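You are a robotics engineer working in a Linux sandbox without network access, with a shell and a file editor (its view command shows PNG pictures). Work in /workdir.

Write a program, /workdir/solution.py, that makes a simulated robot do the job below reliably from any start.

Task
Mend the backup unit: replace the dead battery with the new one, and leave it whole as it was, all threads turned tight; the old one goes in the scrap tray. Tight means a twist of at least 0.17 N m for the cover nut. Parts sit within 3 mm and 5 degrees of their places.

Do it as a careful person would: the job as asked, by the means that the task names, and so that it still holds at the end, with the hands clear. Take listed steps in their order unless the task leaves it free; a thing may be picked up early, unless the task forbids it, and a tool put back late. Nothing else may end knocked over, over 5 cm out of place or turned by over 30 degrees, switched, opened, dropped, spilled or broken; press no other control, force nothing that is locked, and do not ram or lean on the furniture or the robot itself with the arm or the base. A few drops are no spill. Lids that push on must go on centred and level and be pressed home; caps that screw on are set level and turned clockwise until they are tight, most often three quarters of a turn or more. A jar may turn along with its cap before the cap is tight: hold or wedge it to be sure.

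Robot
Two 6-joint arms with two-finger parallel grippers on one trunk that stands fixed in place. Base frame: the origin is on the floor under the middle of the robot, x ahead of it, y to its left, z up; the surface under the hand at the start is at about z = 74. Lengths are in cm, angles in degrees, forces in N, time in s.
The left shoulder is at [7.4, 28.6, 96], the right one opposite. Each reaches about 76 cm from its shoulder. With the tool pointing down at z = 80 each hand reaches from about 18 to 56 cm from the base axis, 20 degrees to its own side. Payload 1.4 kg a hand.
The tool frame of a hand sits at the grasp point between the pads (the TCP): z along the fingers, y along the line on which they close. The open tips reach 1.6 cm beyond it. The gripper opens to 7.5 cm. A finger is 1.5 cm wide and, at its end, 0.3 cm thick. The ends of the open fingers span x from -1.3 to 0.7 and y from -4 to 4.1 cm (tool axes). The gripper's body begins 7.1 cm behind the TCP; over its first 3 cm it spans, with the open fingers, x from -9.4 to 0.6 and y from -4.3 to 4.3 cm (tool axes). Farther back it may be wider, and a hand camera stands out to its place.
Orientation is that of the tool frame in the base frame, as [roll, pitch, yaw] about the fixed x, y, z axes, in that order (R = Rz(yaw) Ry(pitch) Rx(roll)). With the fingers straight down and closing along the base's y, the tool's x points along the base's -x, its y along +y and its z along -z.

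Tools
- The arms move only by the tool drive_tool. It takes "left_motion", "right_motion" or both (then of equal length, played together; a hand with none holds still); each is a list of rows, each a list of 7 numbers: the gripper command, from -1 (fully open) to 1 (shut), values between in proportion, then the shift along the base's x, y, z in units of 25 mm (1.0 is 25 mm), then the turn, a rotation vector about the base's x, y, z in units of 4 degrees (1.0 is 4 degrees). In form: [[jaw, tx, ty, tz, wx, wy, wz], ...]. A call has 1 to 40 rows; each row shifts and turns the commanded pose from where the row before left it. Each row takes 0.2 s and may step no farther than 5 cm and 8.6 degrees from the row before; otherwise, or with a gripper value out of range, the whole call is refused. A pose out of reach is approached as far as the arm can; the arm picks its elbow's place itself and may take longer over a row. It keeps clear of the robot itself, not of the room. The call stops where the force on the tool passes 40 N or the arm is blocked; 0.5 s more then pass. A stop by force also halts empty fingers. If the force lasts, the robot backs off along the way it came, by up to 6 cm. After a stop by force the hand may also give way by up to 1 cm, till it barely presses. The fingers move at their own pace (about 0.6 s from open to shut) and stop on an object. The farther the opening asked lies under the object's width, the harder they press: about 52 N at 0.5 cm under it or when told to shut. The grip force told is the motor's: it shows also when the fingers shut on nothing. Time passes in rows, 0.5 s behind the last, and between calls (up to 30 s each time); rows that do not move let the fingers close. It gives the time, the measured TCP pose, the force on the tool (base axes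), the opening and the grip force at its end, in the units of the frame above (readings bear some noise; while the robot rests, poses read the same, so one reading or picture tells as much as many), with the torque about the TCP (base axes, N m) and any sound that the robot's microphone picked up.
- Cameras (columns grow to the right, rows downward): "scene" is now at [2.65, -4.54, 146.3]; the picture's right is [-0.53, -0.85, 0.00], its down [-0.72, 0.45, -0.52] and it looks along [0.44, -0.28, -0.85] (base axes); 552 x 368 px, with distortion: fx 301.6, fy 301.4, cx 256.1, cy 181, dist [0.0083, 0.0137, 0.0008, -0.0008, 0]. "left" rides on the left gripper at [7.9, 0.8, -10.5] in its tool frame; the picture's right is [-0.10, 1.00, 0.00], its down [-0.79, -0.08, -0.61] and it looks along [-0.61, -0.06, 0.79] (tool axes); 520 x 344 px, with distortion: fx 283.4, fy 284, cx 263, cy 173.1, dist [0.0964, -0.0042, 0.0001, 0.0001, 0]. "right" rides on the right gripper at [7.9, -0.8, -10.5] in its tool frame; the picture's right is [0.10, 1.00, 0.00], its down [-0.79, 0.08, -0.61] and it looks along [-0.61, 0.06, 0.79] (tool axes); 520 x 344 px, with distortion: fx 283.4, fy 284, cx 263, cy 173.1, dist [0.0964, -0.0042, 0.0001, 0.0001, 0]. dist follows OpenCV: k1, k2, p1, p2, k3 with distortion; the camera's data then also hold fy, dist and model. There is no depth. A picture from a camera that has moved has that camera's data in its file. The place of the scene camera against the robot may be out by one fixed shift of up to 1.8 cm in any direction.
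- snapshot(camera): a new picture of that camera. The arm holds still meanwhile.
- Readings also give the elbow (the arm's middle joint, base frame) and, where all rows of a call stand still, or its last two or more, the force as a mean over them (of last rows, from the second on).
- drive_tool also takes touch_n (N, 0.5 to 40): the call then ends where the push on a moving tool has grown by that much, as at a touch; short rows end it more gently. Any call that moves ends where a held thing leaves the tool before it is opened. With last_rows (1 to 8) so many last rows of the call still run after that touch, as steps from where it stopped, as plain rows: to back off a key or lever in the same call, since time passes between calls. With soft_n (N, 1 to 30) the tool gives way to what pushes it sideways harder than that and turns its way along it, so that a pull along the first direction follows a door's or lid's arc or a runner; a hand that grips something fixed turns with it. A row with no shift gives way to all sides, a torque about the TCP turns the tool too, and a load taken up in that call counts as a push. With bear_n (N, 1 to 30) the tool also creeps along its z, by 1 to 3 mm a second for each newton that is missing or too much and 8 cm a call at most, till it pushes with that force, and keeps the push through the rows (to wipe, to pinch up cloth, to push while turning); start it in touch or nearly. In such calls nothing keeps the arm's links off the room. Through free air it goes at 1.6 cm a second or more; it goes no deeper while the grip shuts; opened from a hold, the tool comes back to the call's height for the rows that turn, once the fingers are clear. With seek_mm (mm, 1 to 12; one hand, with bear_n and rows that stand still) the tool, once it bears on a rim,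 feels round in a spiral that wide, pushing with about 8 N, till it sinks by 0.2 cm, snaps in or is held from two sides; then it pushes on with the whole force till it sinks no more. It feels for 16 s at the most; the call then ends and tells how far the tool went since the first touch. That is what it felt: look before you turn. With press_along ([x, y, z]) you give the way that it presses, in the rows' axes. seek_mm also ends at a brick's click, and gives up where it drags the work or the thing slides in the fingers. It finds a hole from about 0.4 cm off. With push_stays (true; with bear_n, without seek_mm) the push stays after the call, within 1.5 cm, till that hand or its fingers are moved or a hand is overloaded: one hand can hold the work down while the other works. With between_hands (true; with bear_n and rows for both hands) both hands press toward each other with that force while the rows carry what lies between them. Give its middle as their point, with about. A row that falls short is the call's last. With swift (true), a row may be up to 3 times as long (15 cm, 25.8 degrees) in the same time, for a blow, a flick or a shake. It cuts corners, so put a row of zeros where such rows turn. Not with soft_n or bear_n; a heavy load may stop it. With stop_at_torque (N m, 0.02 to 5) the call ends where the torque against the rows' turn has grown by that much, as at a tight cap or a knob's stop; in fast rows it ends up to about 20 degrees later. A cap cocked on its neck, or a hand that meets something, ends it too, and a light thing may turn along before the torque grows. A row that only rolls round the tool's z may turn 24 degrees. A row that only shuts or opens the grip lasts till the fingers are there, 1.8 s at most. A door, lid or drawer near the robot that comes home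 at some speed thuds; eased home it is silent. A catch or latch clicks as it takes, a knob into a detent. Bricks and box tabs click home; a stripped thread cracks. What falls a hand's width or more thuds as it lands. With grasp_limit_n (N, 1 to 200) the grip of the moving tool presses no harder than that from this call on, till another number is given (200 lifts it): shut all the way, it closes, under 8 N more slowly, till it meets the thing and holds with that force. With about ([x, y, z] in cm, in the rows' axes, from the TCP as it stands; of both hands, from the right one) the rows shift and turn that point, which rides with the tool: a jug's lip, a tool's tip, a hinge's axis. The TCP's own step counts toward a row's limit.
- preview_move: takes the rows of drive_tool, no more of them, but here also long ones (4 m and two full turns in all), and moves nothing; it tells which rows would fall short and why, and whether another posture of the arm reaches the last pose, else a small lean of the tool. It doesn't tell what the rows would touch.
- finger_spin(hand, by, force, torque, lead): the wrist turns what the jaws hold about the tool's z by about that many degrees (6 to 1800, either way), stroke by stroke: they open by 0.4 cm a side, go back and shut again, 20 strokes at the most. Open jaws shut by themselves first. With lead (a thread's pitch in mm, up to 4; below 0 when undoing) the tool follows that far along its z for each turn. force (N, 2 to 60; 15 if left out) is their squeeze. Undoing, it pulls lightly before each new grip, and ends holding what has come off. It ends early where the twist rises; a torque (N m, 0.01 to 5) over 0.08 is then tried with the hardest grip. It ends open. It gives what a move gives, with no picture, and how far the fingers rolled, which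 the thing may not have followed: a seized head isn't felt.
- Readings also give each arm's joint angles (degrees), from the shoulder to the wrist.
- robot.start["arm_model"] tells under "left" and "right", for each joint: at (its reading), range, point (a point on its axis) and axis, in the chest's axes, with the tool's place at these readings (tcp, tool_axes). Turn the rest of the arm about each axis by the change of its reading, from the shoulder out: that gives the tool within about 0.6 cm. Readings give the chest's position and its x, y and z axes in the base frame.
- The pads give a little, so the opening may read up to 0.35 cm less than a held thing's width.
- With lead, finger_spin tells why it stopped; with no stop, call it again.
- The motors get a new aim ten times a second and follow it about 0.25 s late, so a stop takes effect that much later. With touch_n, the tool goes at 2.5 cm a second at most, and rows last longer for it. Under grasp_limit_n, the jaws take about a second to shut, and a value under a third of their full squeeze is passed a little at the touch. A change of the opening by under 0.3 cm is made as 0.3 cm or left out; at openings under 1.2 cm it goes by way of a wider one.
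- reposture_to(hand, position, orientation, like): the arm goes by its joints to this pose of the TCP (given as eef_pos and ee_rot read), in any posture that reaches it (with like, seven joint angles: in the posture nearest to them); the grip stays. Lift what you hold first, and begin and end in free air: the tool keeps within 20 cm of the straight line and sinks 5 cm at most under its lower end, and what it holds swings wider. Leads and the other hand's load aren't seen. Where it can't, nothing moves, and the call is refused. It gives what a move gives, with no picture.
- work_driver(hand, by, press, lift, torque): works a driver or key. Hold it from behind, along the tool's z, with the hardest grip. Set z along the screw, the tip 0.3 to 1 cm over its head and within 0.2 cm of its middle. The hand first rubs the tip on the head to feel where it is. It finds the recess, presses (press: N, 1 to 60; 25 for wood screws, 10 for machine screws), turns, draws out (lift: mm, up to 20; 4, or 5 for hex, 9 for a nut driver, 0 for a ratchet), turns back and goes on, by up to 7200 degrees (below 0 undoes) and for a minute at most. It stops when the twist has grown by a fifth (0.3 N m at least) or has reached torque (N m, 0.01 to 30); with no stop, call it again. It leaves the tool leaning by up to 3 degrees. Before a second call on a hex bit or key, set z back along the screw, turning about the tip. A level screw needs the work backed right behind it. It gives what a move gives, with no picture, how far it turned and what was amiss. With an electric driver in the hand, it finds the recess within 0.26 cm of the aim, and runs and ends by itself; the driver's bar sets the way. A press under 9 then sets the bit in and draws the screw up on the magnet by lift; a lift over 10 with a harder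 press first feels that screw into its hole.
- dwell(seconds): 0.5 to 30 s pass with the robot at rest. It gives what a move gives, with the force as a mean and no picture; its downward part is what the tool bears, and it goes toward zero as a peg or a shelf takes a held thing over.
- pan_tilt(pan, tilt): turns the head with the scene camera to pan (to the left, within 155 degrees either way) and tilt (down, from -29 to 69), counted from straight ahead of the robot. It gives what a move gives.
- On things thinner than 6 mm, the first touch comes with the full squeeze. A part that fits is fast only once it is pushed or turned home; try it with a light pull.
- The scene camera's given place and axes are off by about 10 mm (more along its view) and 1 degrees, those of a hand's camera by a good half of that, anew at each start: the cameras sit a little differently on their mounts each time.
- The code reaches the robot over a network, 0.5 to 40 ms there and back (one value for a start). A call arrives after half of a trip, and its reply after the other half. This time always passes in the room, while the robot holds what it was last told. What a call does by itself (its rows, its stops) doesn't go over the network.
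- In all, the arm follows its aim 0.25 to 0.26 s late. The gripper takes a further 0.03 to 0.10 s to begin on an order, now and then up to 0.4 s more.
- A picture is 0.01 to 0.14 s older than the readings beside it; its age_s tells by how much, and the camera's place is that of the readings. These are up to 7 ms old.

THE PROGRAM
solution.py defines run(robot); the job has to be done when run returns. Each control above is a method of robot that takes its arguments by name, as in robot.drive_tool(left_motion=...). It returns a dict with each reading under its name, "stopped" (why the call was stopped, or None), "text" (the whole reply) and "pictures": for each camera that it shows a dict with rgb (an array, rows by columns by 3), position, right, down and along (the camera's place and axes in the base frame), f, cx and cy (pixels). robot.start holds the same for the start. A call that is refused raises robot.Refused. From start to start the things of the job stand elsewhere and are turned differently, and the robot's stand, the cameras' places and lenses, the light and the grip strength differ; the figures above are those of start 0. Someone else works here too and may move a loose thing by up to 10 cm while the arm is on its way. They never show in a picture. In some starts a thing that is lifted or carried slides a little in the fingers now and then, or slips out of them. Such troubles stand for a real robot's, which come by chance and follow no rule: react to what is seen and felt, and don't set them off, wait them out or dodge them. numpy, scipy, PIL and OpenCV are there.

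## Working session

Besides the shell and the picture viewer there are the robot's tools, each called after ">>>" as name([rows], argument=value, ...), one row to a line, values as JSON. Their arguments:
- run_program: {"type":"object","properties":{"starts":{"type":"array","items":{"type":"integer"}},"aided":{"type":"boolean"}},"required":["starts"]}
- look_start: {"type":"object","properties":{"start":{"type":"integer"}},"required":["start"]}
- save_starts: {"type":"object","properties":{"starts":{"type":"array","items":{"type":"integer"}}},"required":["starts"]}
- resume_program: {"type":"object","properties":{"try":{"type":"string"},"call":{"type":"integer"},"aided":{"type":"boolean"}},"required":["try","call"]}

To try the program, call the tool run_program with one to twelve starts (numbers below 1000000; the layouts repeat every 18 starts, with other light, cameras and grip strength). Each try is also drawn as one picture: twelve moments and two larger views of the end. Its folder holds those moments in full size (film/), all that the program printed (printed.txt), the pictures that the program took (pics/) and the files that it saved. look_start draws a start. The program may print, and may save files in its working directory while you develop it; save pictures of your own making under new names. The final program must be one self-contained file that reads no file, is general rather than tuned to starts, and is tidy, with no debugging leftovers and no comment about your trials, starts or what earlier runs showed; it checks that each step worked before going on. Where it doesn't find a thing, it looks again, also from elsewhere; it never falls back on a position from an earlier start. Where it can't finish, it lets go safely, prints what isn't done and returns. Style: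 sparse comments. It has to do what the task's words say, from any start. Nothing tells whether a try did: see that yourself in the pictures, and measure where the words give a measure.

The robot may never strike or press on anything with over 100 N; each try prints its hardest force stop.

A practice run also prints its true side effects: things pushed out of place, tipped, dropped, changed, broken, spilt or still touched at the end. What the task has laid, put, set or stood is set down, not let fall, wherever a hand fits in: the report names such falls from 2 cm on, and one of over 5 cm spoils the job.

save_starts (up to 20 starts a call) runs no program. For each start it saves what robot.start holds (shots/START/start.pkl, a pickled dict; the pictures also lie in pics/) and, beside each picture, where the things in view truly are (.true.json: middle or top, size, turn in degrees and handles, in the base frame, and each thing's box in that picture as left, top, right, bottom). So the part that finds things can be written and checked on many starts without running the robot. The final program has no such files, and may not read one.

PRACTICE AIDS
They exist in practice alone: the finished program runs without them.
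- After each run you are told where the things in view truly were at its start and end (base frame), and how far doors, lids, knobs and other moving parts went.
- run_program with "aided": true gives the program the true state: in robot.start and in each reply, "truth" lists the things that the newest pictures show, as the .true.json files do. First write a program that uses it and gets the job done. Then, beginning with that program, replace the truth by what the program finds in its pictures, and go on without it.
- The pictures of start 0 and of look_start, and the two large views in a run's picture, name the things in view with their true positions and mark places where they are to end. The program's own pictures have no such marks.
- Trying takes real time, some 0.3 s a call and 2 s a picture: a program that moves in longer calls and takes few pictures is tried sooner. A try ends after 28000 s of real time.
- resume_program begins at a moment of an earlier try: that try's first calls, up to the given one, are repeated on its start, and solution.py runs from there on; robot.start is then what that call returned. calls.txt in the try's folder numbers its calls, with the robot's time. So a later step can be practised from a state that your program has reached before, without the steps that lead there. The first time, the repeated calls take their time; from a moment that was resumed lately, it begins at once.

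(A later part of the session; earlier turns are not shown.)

```bash
cd /workdir && ls -la . src dev tmp | head -120 && cat build.py && cat src/a_geometry.py
```

```text
.:
total 80
drwxr-xr-x  9 agent agent  4096 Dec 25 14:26 .
drwxr-xr-x 22 root  root   4096 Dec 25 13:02 ..
-rw-r--r--  1 agent agent   488 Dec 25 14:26 build.py
drwxr-xr-x  3 agent agent  4096 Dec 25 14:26 dev
drwxr-xr-x  2 agent agent  4096 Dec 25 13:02 pics
drwxr-xr-x 45 agent agent  4096 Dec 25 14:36 runs
drwxr-xr-x 20 agent agent  4096 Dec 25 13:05 shots
-rw-r--r--  1 agent agent 37951 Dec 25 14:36 solution.py
drwxr-xr-x  2 agent agent  4096 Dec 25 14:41 src
drwxr-xr-x  3 agent agent  4096 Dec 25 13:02 start0
drwxr-xr-x  2 agent agent  4096 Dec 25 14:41 tmp

dev:
total 112
drwxr-xr-x 3 agent agent  4096 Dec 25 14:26 .
drwxr-xr-x 9 agent agent  4096 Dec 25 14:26 ..
drwxr-xr-x 2 agent agent  4096 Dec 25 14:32 __pycache__
-rw-r--r-- 1 agent agent  3984 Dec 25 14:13 arm.py
-rw-r--r-- 1 agent agent  2338 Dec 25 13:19 ba.py
-rw-r--r-- 1 agent agent  6132 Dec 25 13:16 base.py
-rw-r--r-- 1 agent agent  2387 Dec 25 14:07 ex.py
-rw-r--r-- 1 agent agent  2067 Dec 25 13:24 fing.py
-rw-r--r-- 1 agent agent   866 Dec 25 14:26 hooks.py
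-rw-r--r-- 1 agent agent  1038 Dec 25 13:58 lay.py
-rw-r--r-- 1 agent agent  4388 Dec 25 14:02 models.py
-rw-r--r-- 1 agent agent 48572 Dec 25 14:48 sol.py
-rw-r--r-- 1 agent agent  9081 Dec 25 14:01 trk.py

src:
total 72
drwxr-xr-x 2 agent agent  4096 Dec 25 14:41 .
drwxr-xr-x 9 agent agent  4096 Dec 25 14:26 ..
-rw-r--r-- 1 agent agent  4760 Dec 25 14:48 a_geometry.py
-rw-r--r-- 1 agent agent 18677 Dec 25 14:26 c_vision.py
-rw-r--r-- 1 agent agent  6028 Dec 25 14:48 d_parts.py
-rw-r--r-- 1 agent agent  4238 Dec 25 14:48 e_ground.py
-rw-r--r-- 1 agent agent  6291 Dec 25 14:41 f_arm.py
-rw-r--r-- 1 agent agent  8580 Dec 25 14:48 g_plan.py

tmp:
total 584296
drwxr-xr-x 2 agent agent      4096 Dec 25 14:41 .
drwxr-xr-x 9 agent agent      4096 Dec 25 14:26 ..
-rw-r--r-- 1 agent agent 186956923 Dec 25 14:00 V.pkl
-rw-r--r-- 1 agent agent 186958130 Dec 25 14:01 V2.pkl
-rw-r--r-- 1 agent agent 186958567 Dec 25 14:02 V3.pkl
-rw-r--r-- 1 agent agent   1082819 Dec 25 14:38 a.png
-rw-r--r-- 1 agent agent   1328200 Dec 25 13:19 b.png
-rw-r--r-- 1 agent agent       720 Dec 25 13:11 c.py
-rw-r--r-- 1 agent agent  29523723 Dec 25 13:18 cov.pkl
-rw-r--r-- 1 agent agent       343 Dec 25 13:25 g.py
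-rw-r--r-- 1 agent agent      1448 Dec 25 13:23 g2.py
-rw-r--r-- 1 agent agent      1318 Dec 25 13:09 k.py
-rw-r--r-- 1 agent agent   2709591 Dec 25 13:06 m0.png
-rw-r--r-- 1 agent agent   2690874 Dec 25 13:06 m1.png
-rw-r--r-- 1 agent agent       617 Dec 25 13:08 mm.py
-rw-r--r-- 1 agent agent       926 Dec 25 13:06 mont.py
-rw-r--r-- 1 agent agent       585 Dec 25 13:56 ms.py
-rw-r--r-- 1 agent agent      1291 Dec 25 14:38 mv.py
-rw-r--r-- 1 agent agent       537 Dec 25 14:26 t1.py
-rw-r--r-- 1 agent agent       967 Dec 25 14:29 t2.py
-rw-r--r-- 1 agent agent       836 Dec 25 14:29 t3.py
-rw-r--r-- 1 agent agent      1271 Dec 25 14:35 t4.py
-rw-r--r-- 1 agent agent      1296 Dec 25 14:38 t5.py
-rw-r--r-- 1 agent agent      1540 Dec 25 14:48 t6.py
-rw-r--r-- 1 agent agent       852 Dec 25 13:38 top.py
-rw-r--r-- 1 agent agent      1322 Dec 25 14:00 v.py
-rw-r--r-- 1 agent agent       639 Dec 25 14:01 v2.py
-rw-r--r-- 1 agent agent      1533 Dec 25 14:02 v3.py
-rw-r--r-- 1 agent agent      2663 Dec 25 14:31 x1.py
-rw-r--r-- 1 agent agent       862 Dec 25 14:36 x2.py
import glob,sys
final='final' in sys.argv
files=sorted(glob.glob('/workdir/src/[a-y]_*.py'))+[a for a in sys.argv[1:] if a.endswith('.py')]
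text=''.join(open(f).read() for f in files)
if final: text=''.join(l for l in text.splitlines(True) if not l.rstrip().endswith('#DEV'))
text=text.rstrip()+'\n'
compile(text,'solution.py','exec')
open('/workdir/dev/sol.py','w').write(text)
if 'lib' not in sys.argv: open('/workdir/solution.py','w').write(text)
print(len(text.splitlines()),'lines')
"""Replaces the dead battery of the backup unit. Lengths in cm, angles in degrees, forces in N."""
import itertools

import cv2
import numpy as np
from scipy.optimize import least_squares
from scipy.spatial.transform import Rotation
import sys; sys.path.insert(0, '/workdir/dev'); from hooks import *  #DEV

TABLE = 74.0
UP = np.array([0.0, 0.0, 1.0])
FLIP = np.diag([-1.0, 1.0, -1.0])


class Trouble(Exception):
    """A step did not work."""


class Elsewhere(Trouble):
    """A thing is not where it was thought to be."""


# ---------------------------------------------------------------- geometry

def rot(vector):
    return Rotation.from_rotvec(vector, degrees=True).as_matrix()


def rotvec(R):
    return Rotation.from_matrix(R).as_rotvec(degrees=True)


def about(axis, angle):
    angle = np.radians(angle)
    i, j = (axis + 1) % 3, (axis + 2) % 3
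    R = np.zeros(np.shape(angle) + (3, 3))
    R[..., axis, axis] = 1
    R[..., i, i] = R[..., j, j] = np.cos(angle)
    R[..., j, i] = np.sin(angle)
    R[..., i, j] = -np.sin(angle)
    return R


def rx(angle):
    return about(0, angle)


def ry(angle):
    return about(1, angle)


def rz(angle):
    return about(2, angle)


def down(yaw, lean=0.0):
    """Tool axes with the fingers down, leaning towards the direction yaw."""
    return rz(yaw) @ ry(-np.asarray(lean)) @ FLIP


def pose(R=np.eye(3), p=(0, 0, 0)):
    T = np.zeros(np.broadcast_shapes(np.shape(R)[:-2], np.shape(p)[:-1]) + (4, 4))
    T[..., :3, :3] = R
    T[..., :3, 3] = p
    T[..., 3, 3] = 1
    return T


def standing(x, y, yaw, z=TABLE):
    return pose(rz(yaw), np.stack(np.broadcast_arrays(x, y, z), -1))


def raised(T, height):
    return pose(p=height * UP) @ T


def inv(T):
    R = np.swapaxes(T[..., :3, :3], -1, -2)
    return pose(R, -(R @ T[..., :3, 3:])[..., 0])


def apply(T, points):
    points = np.asarray(points, float)
    shift = T[..., None, :3, 3] if points.ndim > 1 else T[..., :3, 3]
    return points @ np.swapaxes(T[..., :3, :3], -1, -2) + shift


def norm(v):
    return np.linalg.norm(v, axis=-1)


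def unit(v):
    return v / np.maximum(norm(v), 1e-9)[..., None]


def bearing(v):
    return np.degrees(np.arctan2(v[..., 1], v[..., 0]))


def yaw_of(T):
    return bearing(T[..., :2, 0])


def levelled(T):
    return standing(T[0, 3], T[1, 3], yaw_of(T))


def gap(A, B):
    return np.r_[B[:3, 3] - A[:3, 3], rotvec(B[:3, :3] @ A[:3, :3].T)]


def twist(x):
    return pose(rot(x[3:6]), x[:3])


def untwist(T):
    return gap(np.eye(4), T)


def between(A, B, step, turn):
    d = gap(A, B)
    n = int(max(norm(d[:3]) / step, norm(d[3:]) / turn)) + 1
    return [pose(rot(u * d[3:]) @ A[:3, :3], A[:3, 3] + u * d[:3]) for u in np.arange(1, n + 1) / n]


def combos(*axes):
    return [a.ravel() for a in np.meshgrid(*axes, indexing='ij')]


# ---------------------------------------------------------------- kinematics

LIMITS = np.array([[-148, 173], [-88, 118], [22, 175], [-87, 87], [2, 178], [-118, 118]], float)
UPPER_ARM, FOREARM, WRIST_LINK = 26.4, np.array([24.5, 0, 6]), 7.4
WRIST_TO_TCP = np.array([4.4, 0, 16.63])


def shoulder(side):
    return np.array([6.0, 30.0 * side, 96.0])


def fk(side, q):
    q = np.moveaxis(np.asarray(q), -1, 0)
    R = rz(-side * q[0])
    p = shoulder(side) + R @ [2, 0, 0]
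    for angle, link in ((q[1], UPPER_ARM * UP), (q[2] - 90, FOREARM), (q[3] - 90, -WRIST_LINK * UP)):
        R = R @ ry(angle)
        p = p + R @ link
    R = R @ rx(side * (q[4] - 90)) @ rz(side * q[5]) @ FLIP
    return pose(R, p + R @ WRIST_TO_TCP)


def ik(side, T):
    """Joint angles for tool poses; the elbow comes out overstretched where they are out of reach."""
    x, y, z = np.moveaxis(T[..., :3, 3] - T[..., :3, :3] @ WRIST_TO_TCP - shoulder(side), -1, 0)
    heading = np.arctan2(y, x)
    M = rz(-np.degrees(heading)) @ T[..., :3, :3] @ FLIP
    pitch = np.arctan2(M[..., 0, 2], M[..., 2, 2])
    r = np.hypot(x, y) - 2 + WRIST_LINK * np.sin(pitch)
    z = z + WRIST_LINK * np.cos(pitch)
    a, b = UPPER_ARM, norm(FOREARM)
    c = (r * r + z * z - a * a - b * b) / (2 * a * b)
    bend = np.arccos(np.clip(c, -1, 1))
    q2 = np.arctan2(r, z) - np.arctan2(b * np.sin(bend), a + b * np.cos(bend))
    q3 = bend + np.arctan2(FOREARM[2], FOREARM[0]) - np.maximum(c - 1, 0)
    q5 = np.pi / 2 - side * np.arcsin(np.clip(M[..., 1, 2], -1, 1))
    q6 = side * np.arctan2(M[..., 1, 0], M[..., 1, 1])
    return np.degrees(np.stack([-side * heading, q2, q3, pitch + np.pi - q2 - q3, q5, q6], -1))


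def slack(q):
    return np.minimum(q - LIMITS[:, 0], LIMITS[:, 1] - q).min(-1)


def jacobian(side, q, point=(0, 0, 0)):
    T = fk(side, np.vstack([q, q + 1e-3 * np.eye(6)])) @ pose(p=point)
    return 1e3 * np.array([gap(T[0], U) for U in T[1:]]).T
```

```bash
cd /workdir && cat src/c_vision.py src/d_parts.py
```

```text
# ---------------------------------------------------------------- shapes and their outlines

class Shape:
    """Coloured boxes and upright cylinders, with sample points along their edges."""

    def __init__(self, origin=(0, 0, 0), step=0.3):
        self.origin, self.step = np.array(origin, float), step
        self.boxes, self.cylinders = np.zeros((0, 9), 'f4'), np.zeros((0, 8), 'f4')
        self.edges = np.zeros((0, 11))  # point, direction, outward, rounding, weight

    def _edge(self, a, b, outward, rounding, weight, step):
        n = max(1, round(norm(b - a) / (step or self.step)))
        rows = [[*(a + u * (b - a)), *unit(b - a), *outward, rounding, weight] for u in (np.arange(n) + 0.5) / n]
        self.edges = np.vstack([self.edges, rows])

    def box(self, x, y, z, colour, rounding=0.0, weight=1.0, step=None):
        low, high = np.sort([x, y, z]).T - self.origin
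        self.boxes = np.vstack([self.boxes, [*low, *high, *colour]]).astype('f4')
        thin = high - low < 0.05
        for k, si, sj in itertools.product(range(3), (-1, 1), (-1, 1)):
            i, j = (k + 1) % 3, (k + 2) % 3
            if not weight or thin[k] or (thin[i] and si < 0) or (thin[j] and sj < 0):
                continue
            outward = np.zeros(3)
            outward[i], outward[j] = si, sj
            a = (low + high) / 2 + outward * ((high - low) / 2 - rounding)
            b = a.copy()
            a[k], b[k] = low[k] + rounding, high[k] - rounding
            self._edge(a, b, outward, rounding, weight, step)
        return self

    def cylinder(self, x, y, radius, z, colour, weight=1.0, step=None):
        low, high = np.array([[x, y, z[0]], [x, y, z[1]]]) - self.origin
        self.cylinders = np.vstack([self.cylinders, [*low[:2], radius, low[2], high[2], *colour]]).astype('f4')
        if weight:
            tall = z[1] - z[0] > 0.05
            spokes = rz(np.linspace(0, 360, max(10, int(6.3 * radius / (step or self.step))), False))
            for centre in (low, high) if tall else (high,):
                rows = [[*(centre + radius * R[:, 0]), *R[:, 1], *R[:, 0], 0, weight] for R in spokes]
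                self.edges = np.vstack([self.edges, rows])
            for a, b in ((low, high), (high, low)) if tall else ():
                self._edge(a, b, np.zeros(3), radius, weight, step)
        return self

    def plus(self, other, shift):
        both = Shape()
        both.boxes = np.vstack([self.boxes, other.boxes + [*shift, *shift, 0, 0, 0]]).astype('f4')
        both.cylinders = np.vstack([self.cylinders,
                                    other.cylinders + [*shift[:2], 0, shift[2], shift[2], 0, 0, 0]]).astype('f4')
        both.edges = np.vstack([self.edges, other.edges + [*shift, *np.zeros(8)]])
        return both

    def blocks(self):
        """The eight corners of a box round each piece."""
        bounds = [b[:6].reshape(2, 3).T for b in self.boxes]
        bounds += [[(x - r, x + r), (y - r, y + r), (z0, z1)] for x, y, r, z0, z1 in self.cylinders[:, :5]]
        return np.array([list(itertools.product(*b)) for b in bounds], float)

    def cast(self, eye, rays):
        """Depth, colour and face number of what each ray meets first."""
        rays, eye = np.where(np.abs(rays) < 1e-7, 1e-7, rays).astype('f4'), eye.astype('f4')
        B, C = self.boxes, self.cylinders
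        ends = [((B[:, i] - eye[i]) / rays[:, i, None], (B[:, 3 + i] - eye[i]) / rays[:, i, None]) for i in range(3)]
        near = np.array([np.minimum(*e) for e in ends])
        box_in, box_out = near.max(0), np.min([np.maximum(*e) for e in ends], 0)
        dx, dy = eye[0] - C[:, 0], eye[1] - C[:, 1]
        a, b = (rays[:, :2] ** 2).sum(1)[:, None], rays[:, :1] * dx + rays[:, 1:2] * dy
        root = np.sqrt(np.maximum(b * b - a * (dx * dx + dy * dy - C[:, 2] ** 2), 0))
        z0, z1 = (C[:, 3] - eye[2]) / rays[:, 2:], (C[:, 4] - eye[2]) / rays[:, 2:]
        wall, cap = (-b - root) / a, np.minimum(z0, z1)
        enter = np.hstack([box_in, np.maximum(wall, cap)])
        leave = np.hstack([box_out, np.minimum((root - b) / a, np.maximum(z0, z1))])
        enter[(enter >= leave) | (enter < 0)] = np.inf
        rows, first = np.arange(len(rays)), enter.argmin(1)
        depth = enter[rows, first]
        axis = np.hstack([(near[1] == box_in) + 2 * (near[2] == box_in), 2 * (cap > wall)])[rows, first].clip(0, 2)
        colour = np.vstack([B[:, 6:], C[:, 5:]])[first] * np.where(axis == 2, 1, 0.7)[:, None]
        colour[np.isinf(depth)] = np.nan
        return depth, colour, np.where(np.isinf(depth), -1, 3 * first + axis)


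def cast(scene, rays):
    """Casts rays from the origin on a list of (shape, pose); faces of the first shape are under 3000."""
    depth, colour, face = np.full(len(rays), 1e4), np.full((len(rays), 3), np.nan), np.full(len(rays), -1)
    for i, (shape, T) in enumerate(scene):
        d, c, f = shape.cast(inv(T)[:3, 3], rays @ T[:3, :3])
        m = d < depth
        depth[m], colour[m], face[m] = d[m], c[m], f[m] + 3000 * i
    return depth, colour, face


def sample(image, uv):
    uv = uv.astype('f4')
    return cv2.remap(image, uv[..., 0], uv[..., 1], cv2.INTER_LINEAR, borderMode=cv2.BORDER_REPLICATE)


class Outline:
    """Edge points of a shape, with their direction, outward normal and the colour step across them."""

    def __init__(self, points, along, outward, step, weight):
        self.points, self.along, self.outward, self.step, self.weight = points, along, outward, step, weight
        self.known = np.abs(step).sum(1) > 0


class Match:
    def __init__(self, T, fit, count):
        self.T, self.fit, self.count = T, fit, count


class View:
    """A picture and the pose of its camera. Public methods take poses in the base frame."""

    def __init__(self, picture):
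        self.picture = picture
        self.camera = pose(np.array([picture['right'], picture['down'], picture['along']]).T, picture['position'])
        rgb = picture['rgb'].astype('f4')
        self.smooth, self.log = cv2.GaussianBlur(rgb, (0, 0), 0.7), np.log(rgb + 15)
        self.hidden = np.zeros(rgb.shape[:2], bool)

    def project(self, P):
        p = self.picture
        z = np.maximum(P[..., 2], 1e-3)
        x, y = np.clip(P[..., 0] / z, -2, 2), np.clip(P[..., 1] / z, -2, 2)
        k1, k2, p1, p2, k3 = p['dist']
        r = np.minimum(x * x + y * y, 4)
        g = 1 + r * (k1 + r * (k2 + r * k3))
        return np.stack([(x * g + 2 * p1 * x * y + p2 * (r + 2 * x * x)) * p['f'] + p['cx'],
                         (y * g + p1 * (r + 2 * y * y) + 2 * p2 * x * y) * p['fy'] + p['cy']], -1)

    def shows(self, uv):
        rows, columns = self.hidden.shape
        u, v = np.moveaxis(np.round(uv).astype(int), -1, 0)
        inside = (u > 3) & (u < columns - 4) & (v > 3) & (v < rows - 4)
        return inside & ~self.hidden[v.clip(0, rows - 1), u.clip(0, columns - 1)]

    def _outline(self, scene):
        shape, T = scene[0]
        E, R = shape.edges, T[:3, :3]
        P, along, outward = apply(T, E[:, :3]), E[:, 3:6] @ R.T, E[:, 6:9] @ R.T
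        N = unit(np.cross(P, along))
        facing = (N * outward).sum(1)
        N[facing < 0] *= -1
        corner, rim = np.abs(E[:, 6:9]).sum(1) > 1.9, np.abs(facing) >= 0.999
        P = P + np.where((corner & ~rim)[:, None], unit(outward), N) * E[:, 9:10]
        seen = (P[:, 2] > 2) & self.shows(self.project(P)) & (np.abs((unit(P) * along).sum(1)) < 0.97)
        P, N, E, blunt = P[seen], N[seen], E[seen], (corner & rim)[seen]
        distance = norm(P)
        offset = N * (0.7 * distance / self.picture['f'] + 0.45 * E[:, 9] * blunt)[:, None]
        (d0, c0, f0), (d1, c1, f1) = cast(scene, unit(P - offset)), cast(scene, unit(P + offset))
        room = 0.25 + E[:, 9] + 0.008 * distance
        own = np.where(d0 < d1, f0, f1) < 3000
        keep = (f0 != f1) & (np.abs(np.minimum(d0, d1) - distance) < room)
        keep &= own | (np.abs(np.maximum(d0, d1) - distance) < room)
        keep &= (f0 % 3 != f1 % 3) | (np.abs(d0 - d1) > 0.3) | (c0 != c1).any(1)
        step = c1 - c0
        for inner, outer, sign in ((c0, c1, 1), (c1, c0, -1)):
            hue, open_air = inner - inner.mean(1, keepdims=True), np.isnan(outer[:, 0])
            step[open_air & (inner.max(1) < 90)] = 60 * sign
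            vivid = open_air & (hue.max(1) > 40)
            step[vivid] = -sign * hue[vivid]
        step = np.nan_to_num(step)
        faint = norm(step) < 20
        step[faint] = 0
        weight = E[:, 10] * np.where(faint, 0.4, 1)
        return Outline(apply(inv(T), P[keep]), E[keep, 3:6], N[keep] @ R, unit(step[keep]), weight[keep])

    def _normals(self, outline, T):
        uv = self.project(apply(T, outline.points))
        t = unit(self.project(apply(T, outline.points + 0.02 * outline.along)) - uv)
        n = np.c_[-t[:, 1], t[:, 0]]
        out = self.project(apply(T, outline.points + 0.02 * outline.outward)) - uv
        return uv, n * np.sign((out * n).sum(1))[:, None]

    def _edges(self, outline, T, reach):
        """The picture's edge next to each outline point, its normal and how sure it is."""
        uv, n = self._normals(outline, T)
        s = np.arange(-reach - 0.5, reach + 0.75, 0.5)
        across = uv[:, None] + s[None, :, None] * n[:, None]
        values = sum(sample(self.smooth, across + k * (n[:, None, ::-1] * [1, -1])) for k in (-1, 0, 1)) / 3
        g, s = values[:, 2:] - values[:, :-2], s[1:-1]
        g = np.where(outline.known[:, None], (g * outline.step[:, None]).sum(2), norm(g))
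        peak = np.pad((g[:, 1:-1] >= g[:, :-2]) & (g[:, 1:-1] > g[:, 2:]), ((0, 0), (1, 1)))
        score = peak * np.sqrt(np.maximum(g, 0)) * np.exp(-(s / reach) ** 2)
        rows, j = np.arange(len(g)), score.argmax(1).clip(1, len(s) - 2)
        a, b, c = g[rows, j - 1], g[rows, j], g[rows, j + 1]
        at = s[j] + 0.5 * np.clip((a - c) / np.minimum(2 * (a - 2 * b + c), -1e-6), -1, 1)
        return uv + at[:, None] * n, n, outline.weight * (score.max(1) > 0) * np.clip((b - 2) / 10, 0, 1)

    def _best(self, outline, Ts, width):
        """The one of the poses Ts that puts the outline best on colour steps of the expected kind."""
        image = cv2.GaussianBlur(np.sqrt(self.smooth + 10), (0, 0), width / 2)
        k = np.linspace(0, len(outline.points) - 1, min(200, len(outline.points))).astype(int)
        n, uv = self._normals(outline, Ts[0])[1][k], self.project(apply(Ts, outline.points[k]))
        step = sample(image, uv + width * n) - sample(image, uv - width * n)
        g = np.where(outline.known[k], (step * outline.step[k]).sum(2), 0.5 * norm(step))
        return Ts[(np.tanh(g / 2.5) @ outline.weight[k]).argmax()]

    def _refine(self, outline_at, T, prior, spread, reaches):
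        W = np.diag(1 / np.array([*spread, 0.2]) ** 2)
        for i, reach in enumerate(reaches):
            if i in (0, len(reaches) - 2):
                outline = outline_at(T)
            if len(outline.points) < 8:
                return Match(T, 0, 0)
            at, n, sure = self._edges(outline, T, reach)
            dark, bleed = np.sign(outline.step.sum(1)), 0
            for _ in range(3):
                P = apply(T, outline.points)
                uv = self.project(P)
                G = np.stack([((self.project(P + 1e-3 * e) - uv) * n).sum(1) * 1e3 for e in T[:3, :3].T], 1)
                J = np.c_[G, np.radians(np.cross(outline.points, G)), dark]
                r = ((at - uv) * n).sum(1)
                w = sure / (1 + ((r - bleed * dark) / (0.25 * reach)) ** 2) ** 2
                x = np.linalg.solve(J.T @ (J * w[:, None]) + W, J.T @ (w * r) - W @ [*untwist(inv(prior) @ T), 0])
                T, bleed = T @ twist(x), x[6]
        self.marks = getattr(self, 'marks', []) + [(uv, w > .3 * outline.weight)]  #DEV
        return Match(T, sure @ (np.abs(r - bleed * dark) < 1) / outline.weight.sum(), len(r))

    def track(self, shape, T, spread=(1, 1, 1, 3, 3, 3), others=(), shift=0.0, turn=0.0):
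        """Fits the shape's pose near T, after a scan over that much level shift and turn."""
        to_camera = inv(self.camera)
        others = [(s, to_camera @ U) for s, U in others]

        def outline_at(U):
            return self._outline([(shape, U)] + others)

        prior = start = to_camera @ T
        if shift:
            outline = outline_at(prior)
            if len(outline.points) >= 8:
                steps = np.linspace(-shift, shift, 17)
                x, y, yaw = combos(steps, steps, np.linspace(-turn, turn, 2 * int(turn / 2.5) + 1))
                Ts = to_camera @ pose(rz(yaw) @ T[:3, :3], T[:3, 3] + np.c_[x, y, 0 * x])
                width = np.clip(shift / 8 * self.picture['f'] / norm(prior[:3, 3]), 1.5, 4)
                start = self._best(outline, np.concatenate([[prior], Ts]), width)
        match = self._refine(outline_at, start, prior, spread, (7, 5, 4, 3, 2, 2))
        match.T = self.camera @ match.T
        return match

    def flat(self, xs, ys, z):
        """The picture's log colours on a level grid, and where it has any."""
        x, y = np.meshgrid(xs, ys, indexing='ij')
        uv = self.project(apply(inv(self.camera), np.stack([x, y, 0 * x + z], -1)))
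        return sample(self.log, uv), self.shows(uv)

    def likeness(self, shape, T, others=()):
        """How well the colours in the picture agree with those of the shape, 1 at best."""
        to_camera = inv(self.camera)
        P = apply(to_camera @ T, shape.blocks().reshape(-1, 3))
        P = P[:, :2] / np.maximum(P[:, 2:], 1)
        low, high = np.maximum(P.min(0), -1), np.minimum(P.max(0), 1)
        x, y = np.meshgrid(*np.linspace(low - 0.12 * (high - low), high + 0.12 * (high - low), 60).T)
        rays = unit(np.stack([x, y, 0 * x + 1], -1))
        _, colour, face = cast([(s, to_camera @ U) for s, U in [(shape, T), *others]], rays.reshape(-1, 3))
        uv = self.project(rays)
        use = cv2.dilate(((face >= 0) & (face < 3000)).reshape(60, 60).astype('u1'), np.ones((9, 9))) > 0
        use &= self.shows(uv)
        if use.sum() < 200:
            return 0.0
        a, b = expected(colour).reshape(60, 60, 3)[use], sample(self.log, uv)[use]
        a, b = a - a.mean(0), b - b.mean(0)
        return 2 * (a * b).sum() / ((a * a).sum() + (b * b).sum() + 1e-6)

    def search(self, shape, centre, radius, rest=np.eye(4), yaws=range(0, 360, 8)):
        """Looks for the shape lying on the table within radius of centre; gives pose and likeness."""
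        corners = apply(rest, shape.blocks().reshape(-1, 3))
        half = 1.15 * norm(corners[:, :2]).max() + 0.5
        cell, top = max(half / 32, radius / 220), TABLE + np.percentile(corners[:, 2], 70)
        small, large = (np.arange(-n, n + 1) * cell for n in (int(half / cell), int((half + radius) / cell)))
        image, shown = self.flat(centre[0] + large, centre[1] + large, top)
        if shown.sum() < 50:
            return None, 0.0
        image = np.where(shown[..., None], image - np.median(image[shown], 0), 0).astype('f4')
        x, y = combos(small, small)
        eye = self.camera[:3, 3]
        rays = unit(np.c_[x + centre[0], y + centre[1], 0 * x + top] - eye)
        best, best_yaw = -1, 0
        for yaw in yaws:
            colour = cast([(shape, pose(p=-eye) @ standing(*centre[:2], yaw) @ rest)], rays)[1]
            colour = colour.reshape(len(small), len(small), 3)
            use = cv2.dilate(np.isfinite(colour[..., 0]).astype('f4'), np.ones((7, 7)))
            a = cv2.GaussianBlur(expected(colour), (0, 0), 0.7)
            a = (a - a[use > 0].mean(0)) * use[..., None]
            sums = [cv2.matchTemplate(c, use, cv2.TM_CCORR) for c in (*cv2.split(image), (image ** 2).sum(2))]
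            variance = sums[3] - sum(s * s for s in sums[:3]) / use.sum()
            score = 2 * cv2.matchTemplate(image, a, cv2.TM_CCORR) / (variance + (a * a).sum())
            best, best_yaw = np.maximum(best, score), np.where(score > best, yaw, best_yaw)
        found = []
        for _ in range(3):
            i, j = np.unravel_index(best.argmax(), best.shape)
            place = centre[:2] + (np.array([i, j]) - len(best) // 2) * cell
            cv2.circle(best, (int(j), int(i)), len(small) // 3, -1, -1)
            for yaw in (best_yaw[i, j], best_yaw[i, j] + 180):
                match = self.track(shape, standing(*place, yaw) @ rest, (1, 1, 0.5, 1, 1, 8), shift=3 * cell, turn=8)
                found.append((match.T, self.likeness(shape, match.T) * min(1, 0.5 + match.fit)))
        return max(found, key=lambda f: f[1])

    def fit_fingers(self, width, given):
        """The tool's pose in the camera, from the outline of the fingers."""
        steps = np.arange(-1.75, 1.8, 0.25)
        Ts = np.concatenate([[given], given @ pose(p=np.transpose(combos(steps, steps, steps)))])
        start = self._best(finger_outline(width, given), Ts, 4)
        return self._refine(lambda T: finger_outline(width, T), start, given, (3, 3, 3, 1.2, 1.2, 1.2),
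                            (10, 8, 6, 4, 3, 2, 2))

    def hide_fingers(self, width, mount):
        mask = np.zeros(self.hidden.shape, 'u1')
        patches = [[[0.6, -6.5, -6.25], [0.6, 0, -6.25], [0.6, 6.5, -6.25], [0, 5, -9.5], [0, -5, -9.5]]]
        for side in (-1, 1):
            v, y = finger(side, width), side * width / 2
            patches += [[*v, [-7, y, -6]], [*v[3:8], [0.6, y, -6.5]]]
        for patch in patches:
            cv2.fillPoly(mask, [np.round(self.project(apply(mount, patch))).astype('i4')], 1)
        self.hidden = cv2.dilate(mask, np.ones((7, 7), 'u1')) > 0


def expected(colour):
    return np.log(np.where(np.isnan(colour), [120, 140, 125], colour) + 15).astype('f4')


def finger(side, width):
    profile = np.array([[-5.72, 0.275, -4.22], [-1.755, 0.005, 0.15], [-0.49, 0.005, 1.56], [0.535, 0.015, 1.575],
                        [0.6, 0.265, 1.595], [0.61, 0.76, -1.165], [0.64, 2.325, -4.995], [0.7, 2.55, -6.4],
                        [0.3, 2.6, -7.3], [-3, 2.6, -7.3]])
    return (profile + [0, width / 2, 0]) * [1, side, 1]


def finger_outline(width, mount):
    eye, rows = inv(mount)[:3, 3], []
    for side in (-1, 1):
        v = finger(side, width)
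        for i, (n, a, b) in enumerate([(14, 0.25, 1), (12, 0, 1), (5, 0, 1), (2, 0, 1), (12, 0, 1), (18, 0, 0.85)]):
            if i >= 3 or eye[1] * side < width / 2 - 0.3:
                along = unit(v[i + 1] - v[i])
                for u in a + (b - a) * (np.arange(n) + 0.5) / n:
                    p = v[i] + u * (v[i + 1] - v[i])
                    rows.append([p, along, -side * unit(np.cross(p - eye, along)), unit(np.ones(3))])
    return Outline(*np.swapaxes(rows, 0, 1), np.ones(len(rows)))


# ---------------------------------------------------------------- the parts
# The unit's frame: origin on the table under its middle, x along it, its label towards -y.

BEIGE, CREAM, WHITE, STEEL = (170, 172, 152), (218, 215, 170), (190, 190, 185), (150, 150, 150)
GREY, DARK, BLACK, HOLE = (75, 75, 78), (45, 45, 48), (38, 38, 38), (10, 10, 10)
ORANGE, RED, YELLOW, BLUE = (200, 115, 40), (150, 40, 40), (175, 150, 25), (45, 55, 105)
GREEN, BOARD, CASING = (60, 140, 80), (25, 55, 35), (44, 44, 44)
STUDS = [(-7.2, -3.1), (7.2, -3.1)]
STUD_TOP, COVER_TOP, PITCH = 9.9, 8.8, 0.08


def case_shape():
    s = Shape(step=0.4)
    for k, (x, y) in zip((-1, 1), STUDS):
        s.box((-10, 10), (6.5 * k, 6.23 * k), (0.5, 4), GREY).box((10 * k, 9.73 * k), (-6.5, 6.5), (0.5, 4), GREY)
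        s.cylinder(x, y, 0.25, (0.8, 7.5), GREY, 0).cylinder(x, y, 0.25, (7.5, STUD_TOP), STEEL, 0.5)
        for y, out in ((-4.42, -1), (0.02, 1)):
            s.box((4.93 * k, 5.26 * k), (y + 0.33 * out, y - 1.2 * out), (0.8, 2.9), DARK, step=0.3)
            s.box((3.73 * k, 5.26 * k), (y + 0.33 * out, y), (0.8, 2.9), DARK, step=0.3)
        s.box((1.8 * k, 1.57 * k), (1.9, 3.3), (1.3, 5), WHITE, step=0.25)
        s.box((-1.8, 1.8), (2.6 + 0.7 * k, 2.6 + 0.47 * k), (1.3, 5), WHITE, step=0.25)
    s.box((-10, 10), (-6.5, 6.5), (0.5, 0.8), GREY, weight=0).box((-8.8, 8.8), (0.58, 5.65), (1.26, 1.3), BOARD)
    s.box((-8.5, -4.52), (1.6, 5.2), (1.3, 3.77), GREY)
    s.box((-7.56, -5.45), (1.33, 5.48), (1.3, 4), YELLOW, 0.3, step=0.3)
    for x, y in ((5, 4.4), (6.6, 4.4), (8, 2.4)):
        s.cylinder(x, y, 0.58, (1.3, 3.12), BLUE, step=0.3)
    return s


def cover_shape():
    s = Shape((0, 0, 4), 0.4).box((-10, 10), (-6.5, 6.5), (4, COVER_TOP), BEIGE)
    printed = (COVER_TOP, COVER_TOP + 0.01)
    for x in -8 + 0.801 * np.arange(20):
        s.box((x, x + 0.28), (2.83, 5.42), printed, BLACK, step=0.6)
    s.box((-3.51, 3.51), (-5.3, -2.29), printed, CREAM)
    return s.box((-3.16, 3.16), (-0.77, 0.77), (8.86, 10.96), BLACK, 0.2, step=0.25)


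def nut_shape():
    s = Shape(step=0.2).cylinder(0, 0, 1.2, (0.42, 1.58), BLACK).cylinder(0, 0, 0.75, (0, 0.42), BLACK, 0)
    return s.cylinder(0, 0, 0.28, (1.58, 1.59), HOLE, step=0.15)


def bar_shape():
    s = Shape((0, -3.1, 6)).box((-8.2, 8.2), (-4.02, -2.18), (6.02, 6.45), ORANGE)
    for x, y in STUDS:
        s.cylinder(x, y, 0.33, (6.45, 6.46), BLACK, step=0.15)
    return s.box((-2.8, 2.8), (-3.81, -2.39), (6.45, 8.38), ORANGE, 0.15)


def bridge_shape():
    s = Shape((0, 2.6, 4.2), 0.25).box((-1.8, 1.8), (1.8, 3.4), (5.08, 8.17), RED, 0.15)
    s.box((-1.2, 1.2), (2.5, 2.7), (4.2, 5.08), YELLOW, weight=0)
    return s.box((-1.2, 1.2), (-0.1, 1.8), (6.5, 6.9), RED).box((-4.2, 4.2), (-1.41, -0.1), (6.5, 6.9), RED)


def battery_shape(label, half_width):
    s = Shape().box((-4.85, 4.85), (-2.15, 2.15), (0, 5.2), CASING)
    s.box((-half_width, half_width), (-1.73, 0.33), (5.2, 5.21), label)
    s.box((2.85, 4.3), (0.8, 2), (5.2, 5.3), RED)
    for x in (-3.57, 3.57):
        s.box((x - 0.32, x + 0.32), (1, 1.9), (5.54, 5.58), STEEL, weight=0.5)
    s.box((-4.32, 4.32), (-2.16, -2.15), (0.77, 3.07), WHITE)
    return s.box((-4.32, 4.32), (-2.16, -2.15), (3.07, 4.24), GREEN)


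def tray_shape():
    s = Shape(step=0.5).box((-7.5, 7.5), (-9.5, 9.5), (0, 0.4), RED, weight=0)
    for k in (-1, 1):
        s.box((-7.5, 7.5), (9.5 * k, 9.2 * k), (0, 3.5), RED).box((7.5 * k, 7.2 * k), (-9.5, 9.5), (0, 3.5), RED)
    return s


CASE, COVER, NUT, BAR, BRIDGE = case_shape(), cover_shape(), nut_shape(), bar_shape(), bridge_shape()
DEAD, NEW, TRAY = battery_shape(ORANGE, 1.6), battery_shape(GREEN, 2.05), tray_shape()
SHELL = Shape(step=0.4).box((-10, 10), (-6.5, 6.5), (0.5, 4), GREY).plus(COVER, (0, 0, 4))
CLOSED = SHELL.plus(NUT, (*STUDS[0], COVER_TOP)).plus(NUT, (*STUDS[1], COVER_TOP))


class Grip:
    """The tool's pose on a part."""

    def __init__(self, point, yaw, lean, width, cost=0.0):
        self.T, self.lean = pose(down(yaw, lean), point), lean
        self.width, self.opening = width, min(width + 2.2, 7.5)
        self.cost = cost + abs(lean - 8) / 25


class Thing:
    def __init__(self, name, shape, weight=0.0, seat=(0, 0, 0), grips=(), lift=0.0, entry=0.0, rest=np.eye(4)):
        self.name, self.shape, self.weight, self.grips = name, shape, weight, list(grips)
        self.seat, self.rest = pose(p=seat), rest  # its pose in the unit, and when lying on a table
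        self.lift, self.entry = lift, entry  # heights over the seat: clear of its guides, meeting them
        self.T, self.inside, self.route = None, len(self.grips) > 0, []


def make_nut(name, stud):
    grips = [Grip((0, 0, 2.05), 0, lean, 2.3) for lean in (0, 8, 15, 22, 30, 38)]
    return Thing(name, NUT, 0.1, (*stud, COVER_TOP), grips, lift=3.5, entry=STUD_TOP - COVER_TOP)


def make_cover():
    leans = range(-8, 41, 8)
    grips = [Grip((0, 0, 6.75), yaw, lean, 1.55) for yaw in (0, 180) for lean in leans]
    grips += [Grip((0, 0, 6.6), yaw, lean, 6.3, cost=2) for yaw in (90, 270) for lean in leans]
    return Thing('cover', COVER, 2.0, (0, 0, 4), grips, lift=7, entry=1.4)


def make_bar():
    leans = range(-8, 41, 8)
    grips = [Grip((0, 0, 2.6), yaw, lean, 1.35) for yaw in (0, 180) for lean in leans]
    grips += [Grip((0, 0, 2.5), yaw, lean, 5.6, cost=2) for yaw in (90, 270) for lean in leans]
    return Thing('clamp bar', BAR, 0.3, (0, -3.1, 6), grips, lift=5.2, entry=STUD_TOP - 6)


def make_bridge():
    grips = [Grip((0, 0, 3.6), yaw, lean, 3.55) for yaw in (90, 270) for lean in range(-24, 41, 8)]
    return Thing('contact bridge', BRIDGE, 0.3, (0, 2.6, 4.2), grips, lift=3.5, entry=0.8,
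                 rest=pose(rx(30), (0, 0, 0.05)))


def make_battery(name, shape):
    grips = [Grip((x, 0, 4.4), yaw, lean, 4.3, abs(x) / 2)
             for x in (-3, -1.5, 0, 1.5, 3) for yaw in (0, 180) for lean in (-8, 0, 10, 20, 30, 40, 48, 55, 60)]
    return Thing(name, shape, 5.5, (0, -2.2, 0.8), grips, lift=6, entry=2.1)
```

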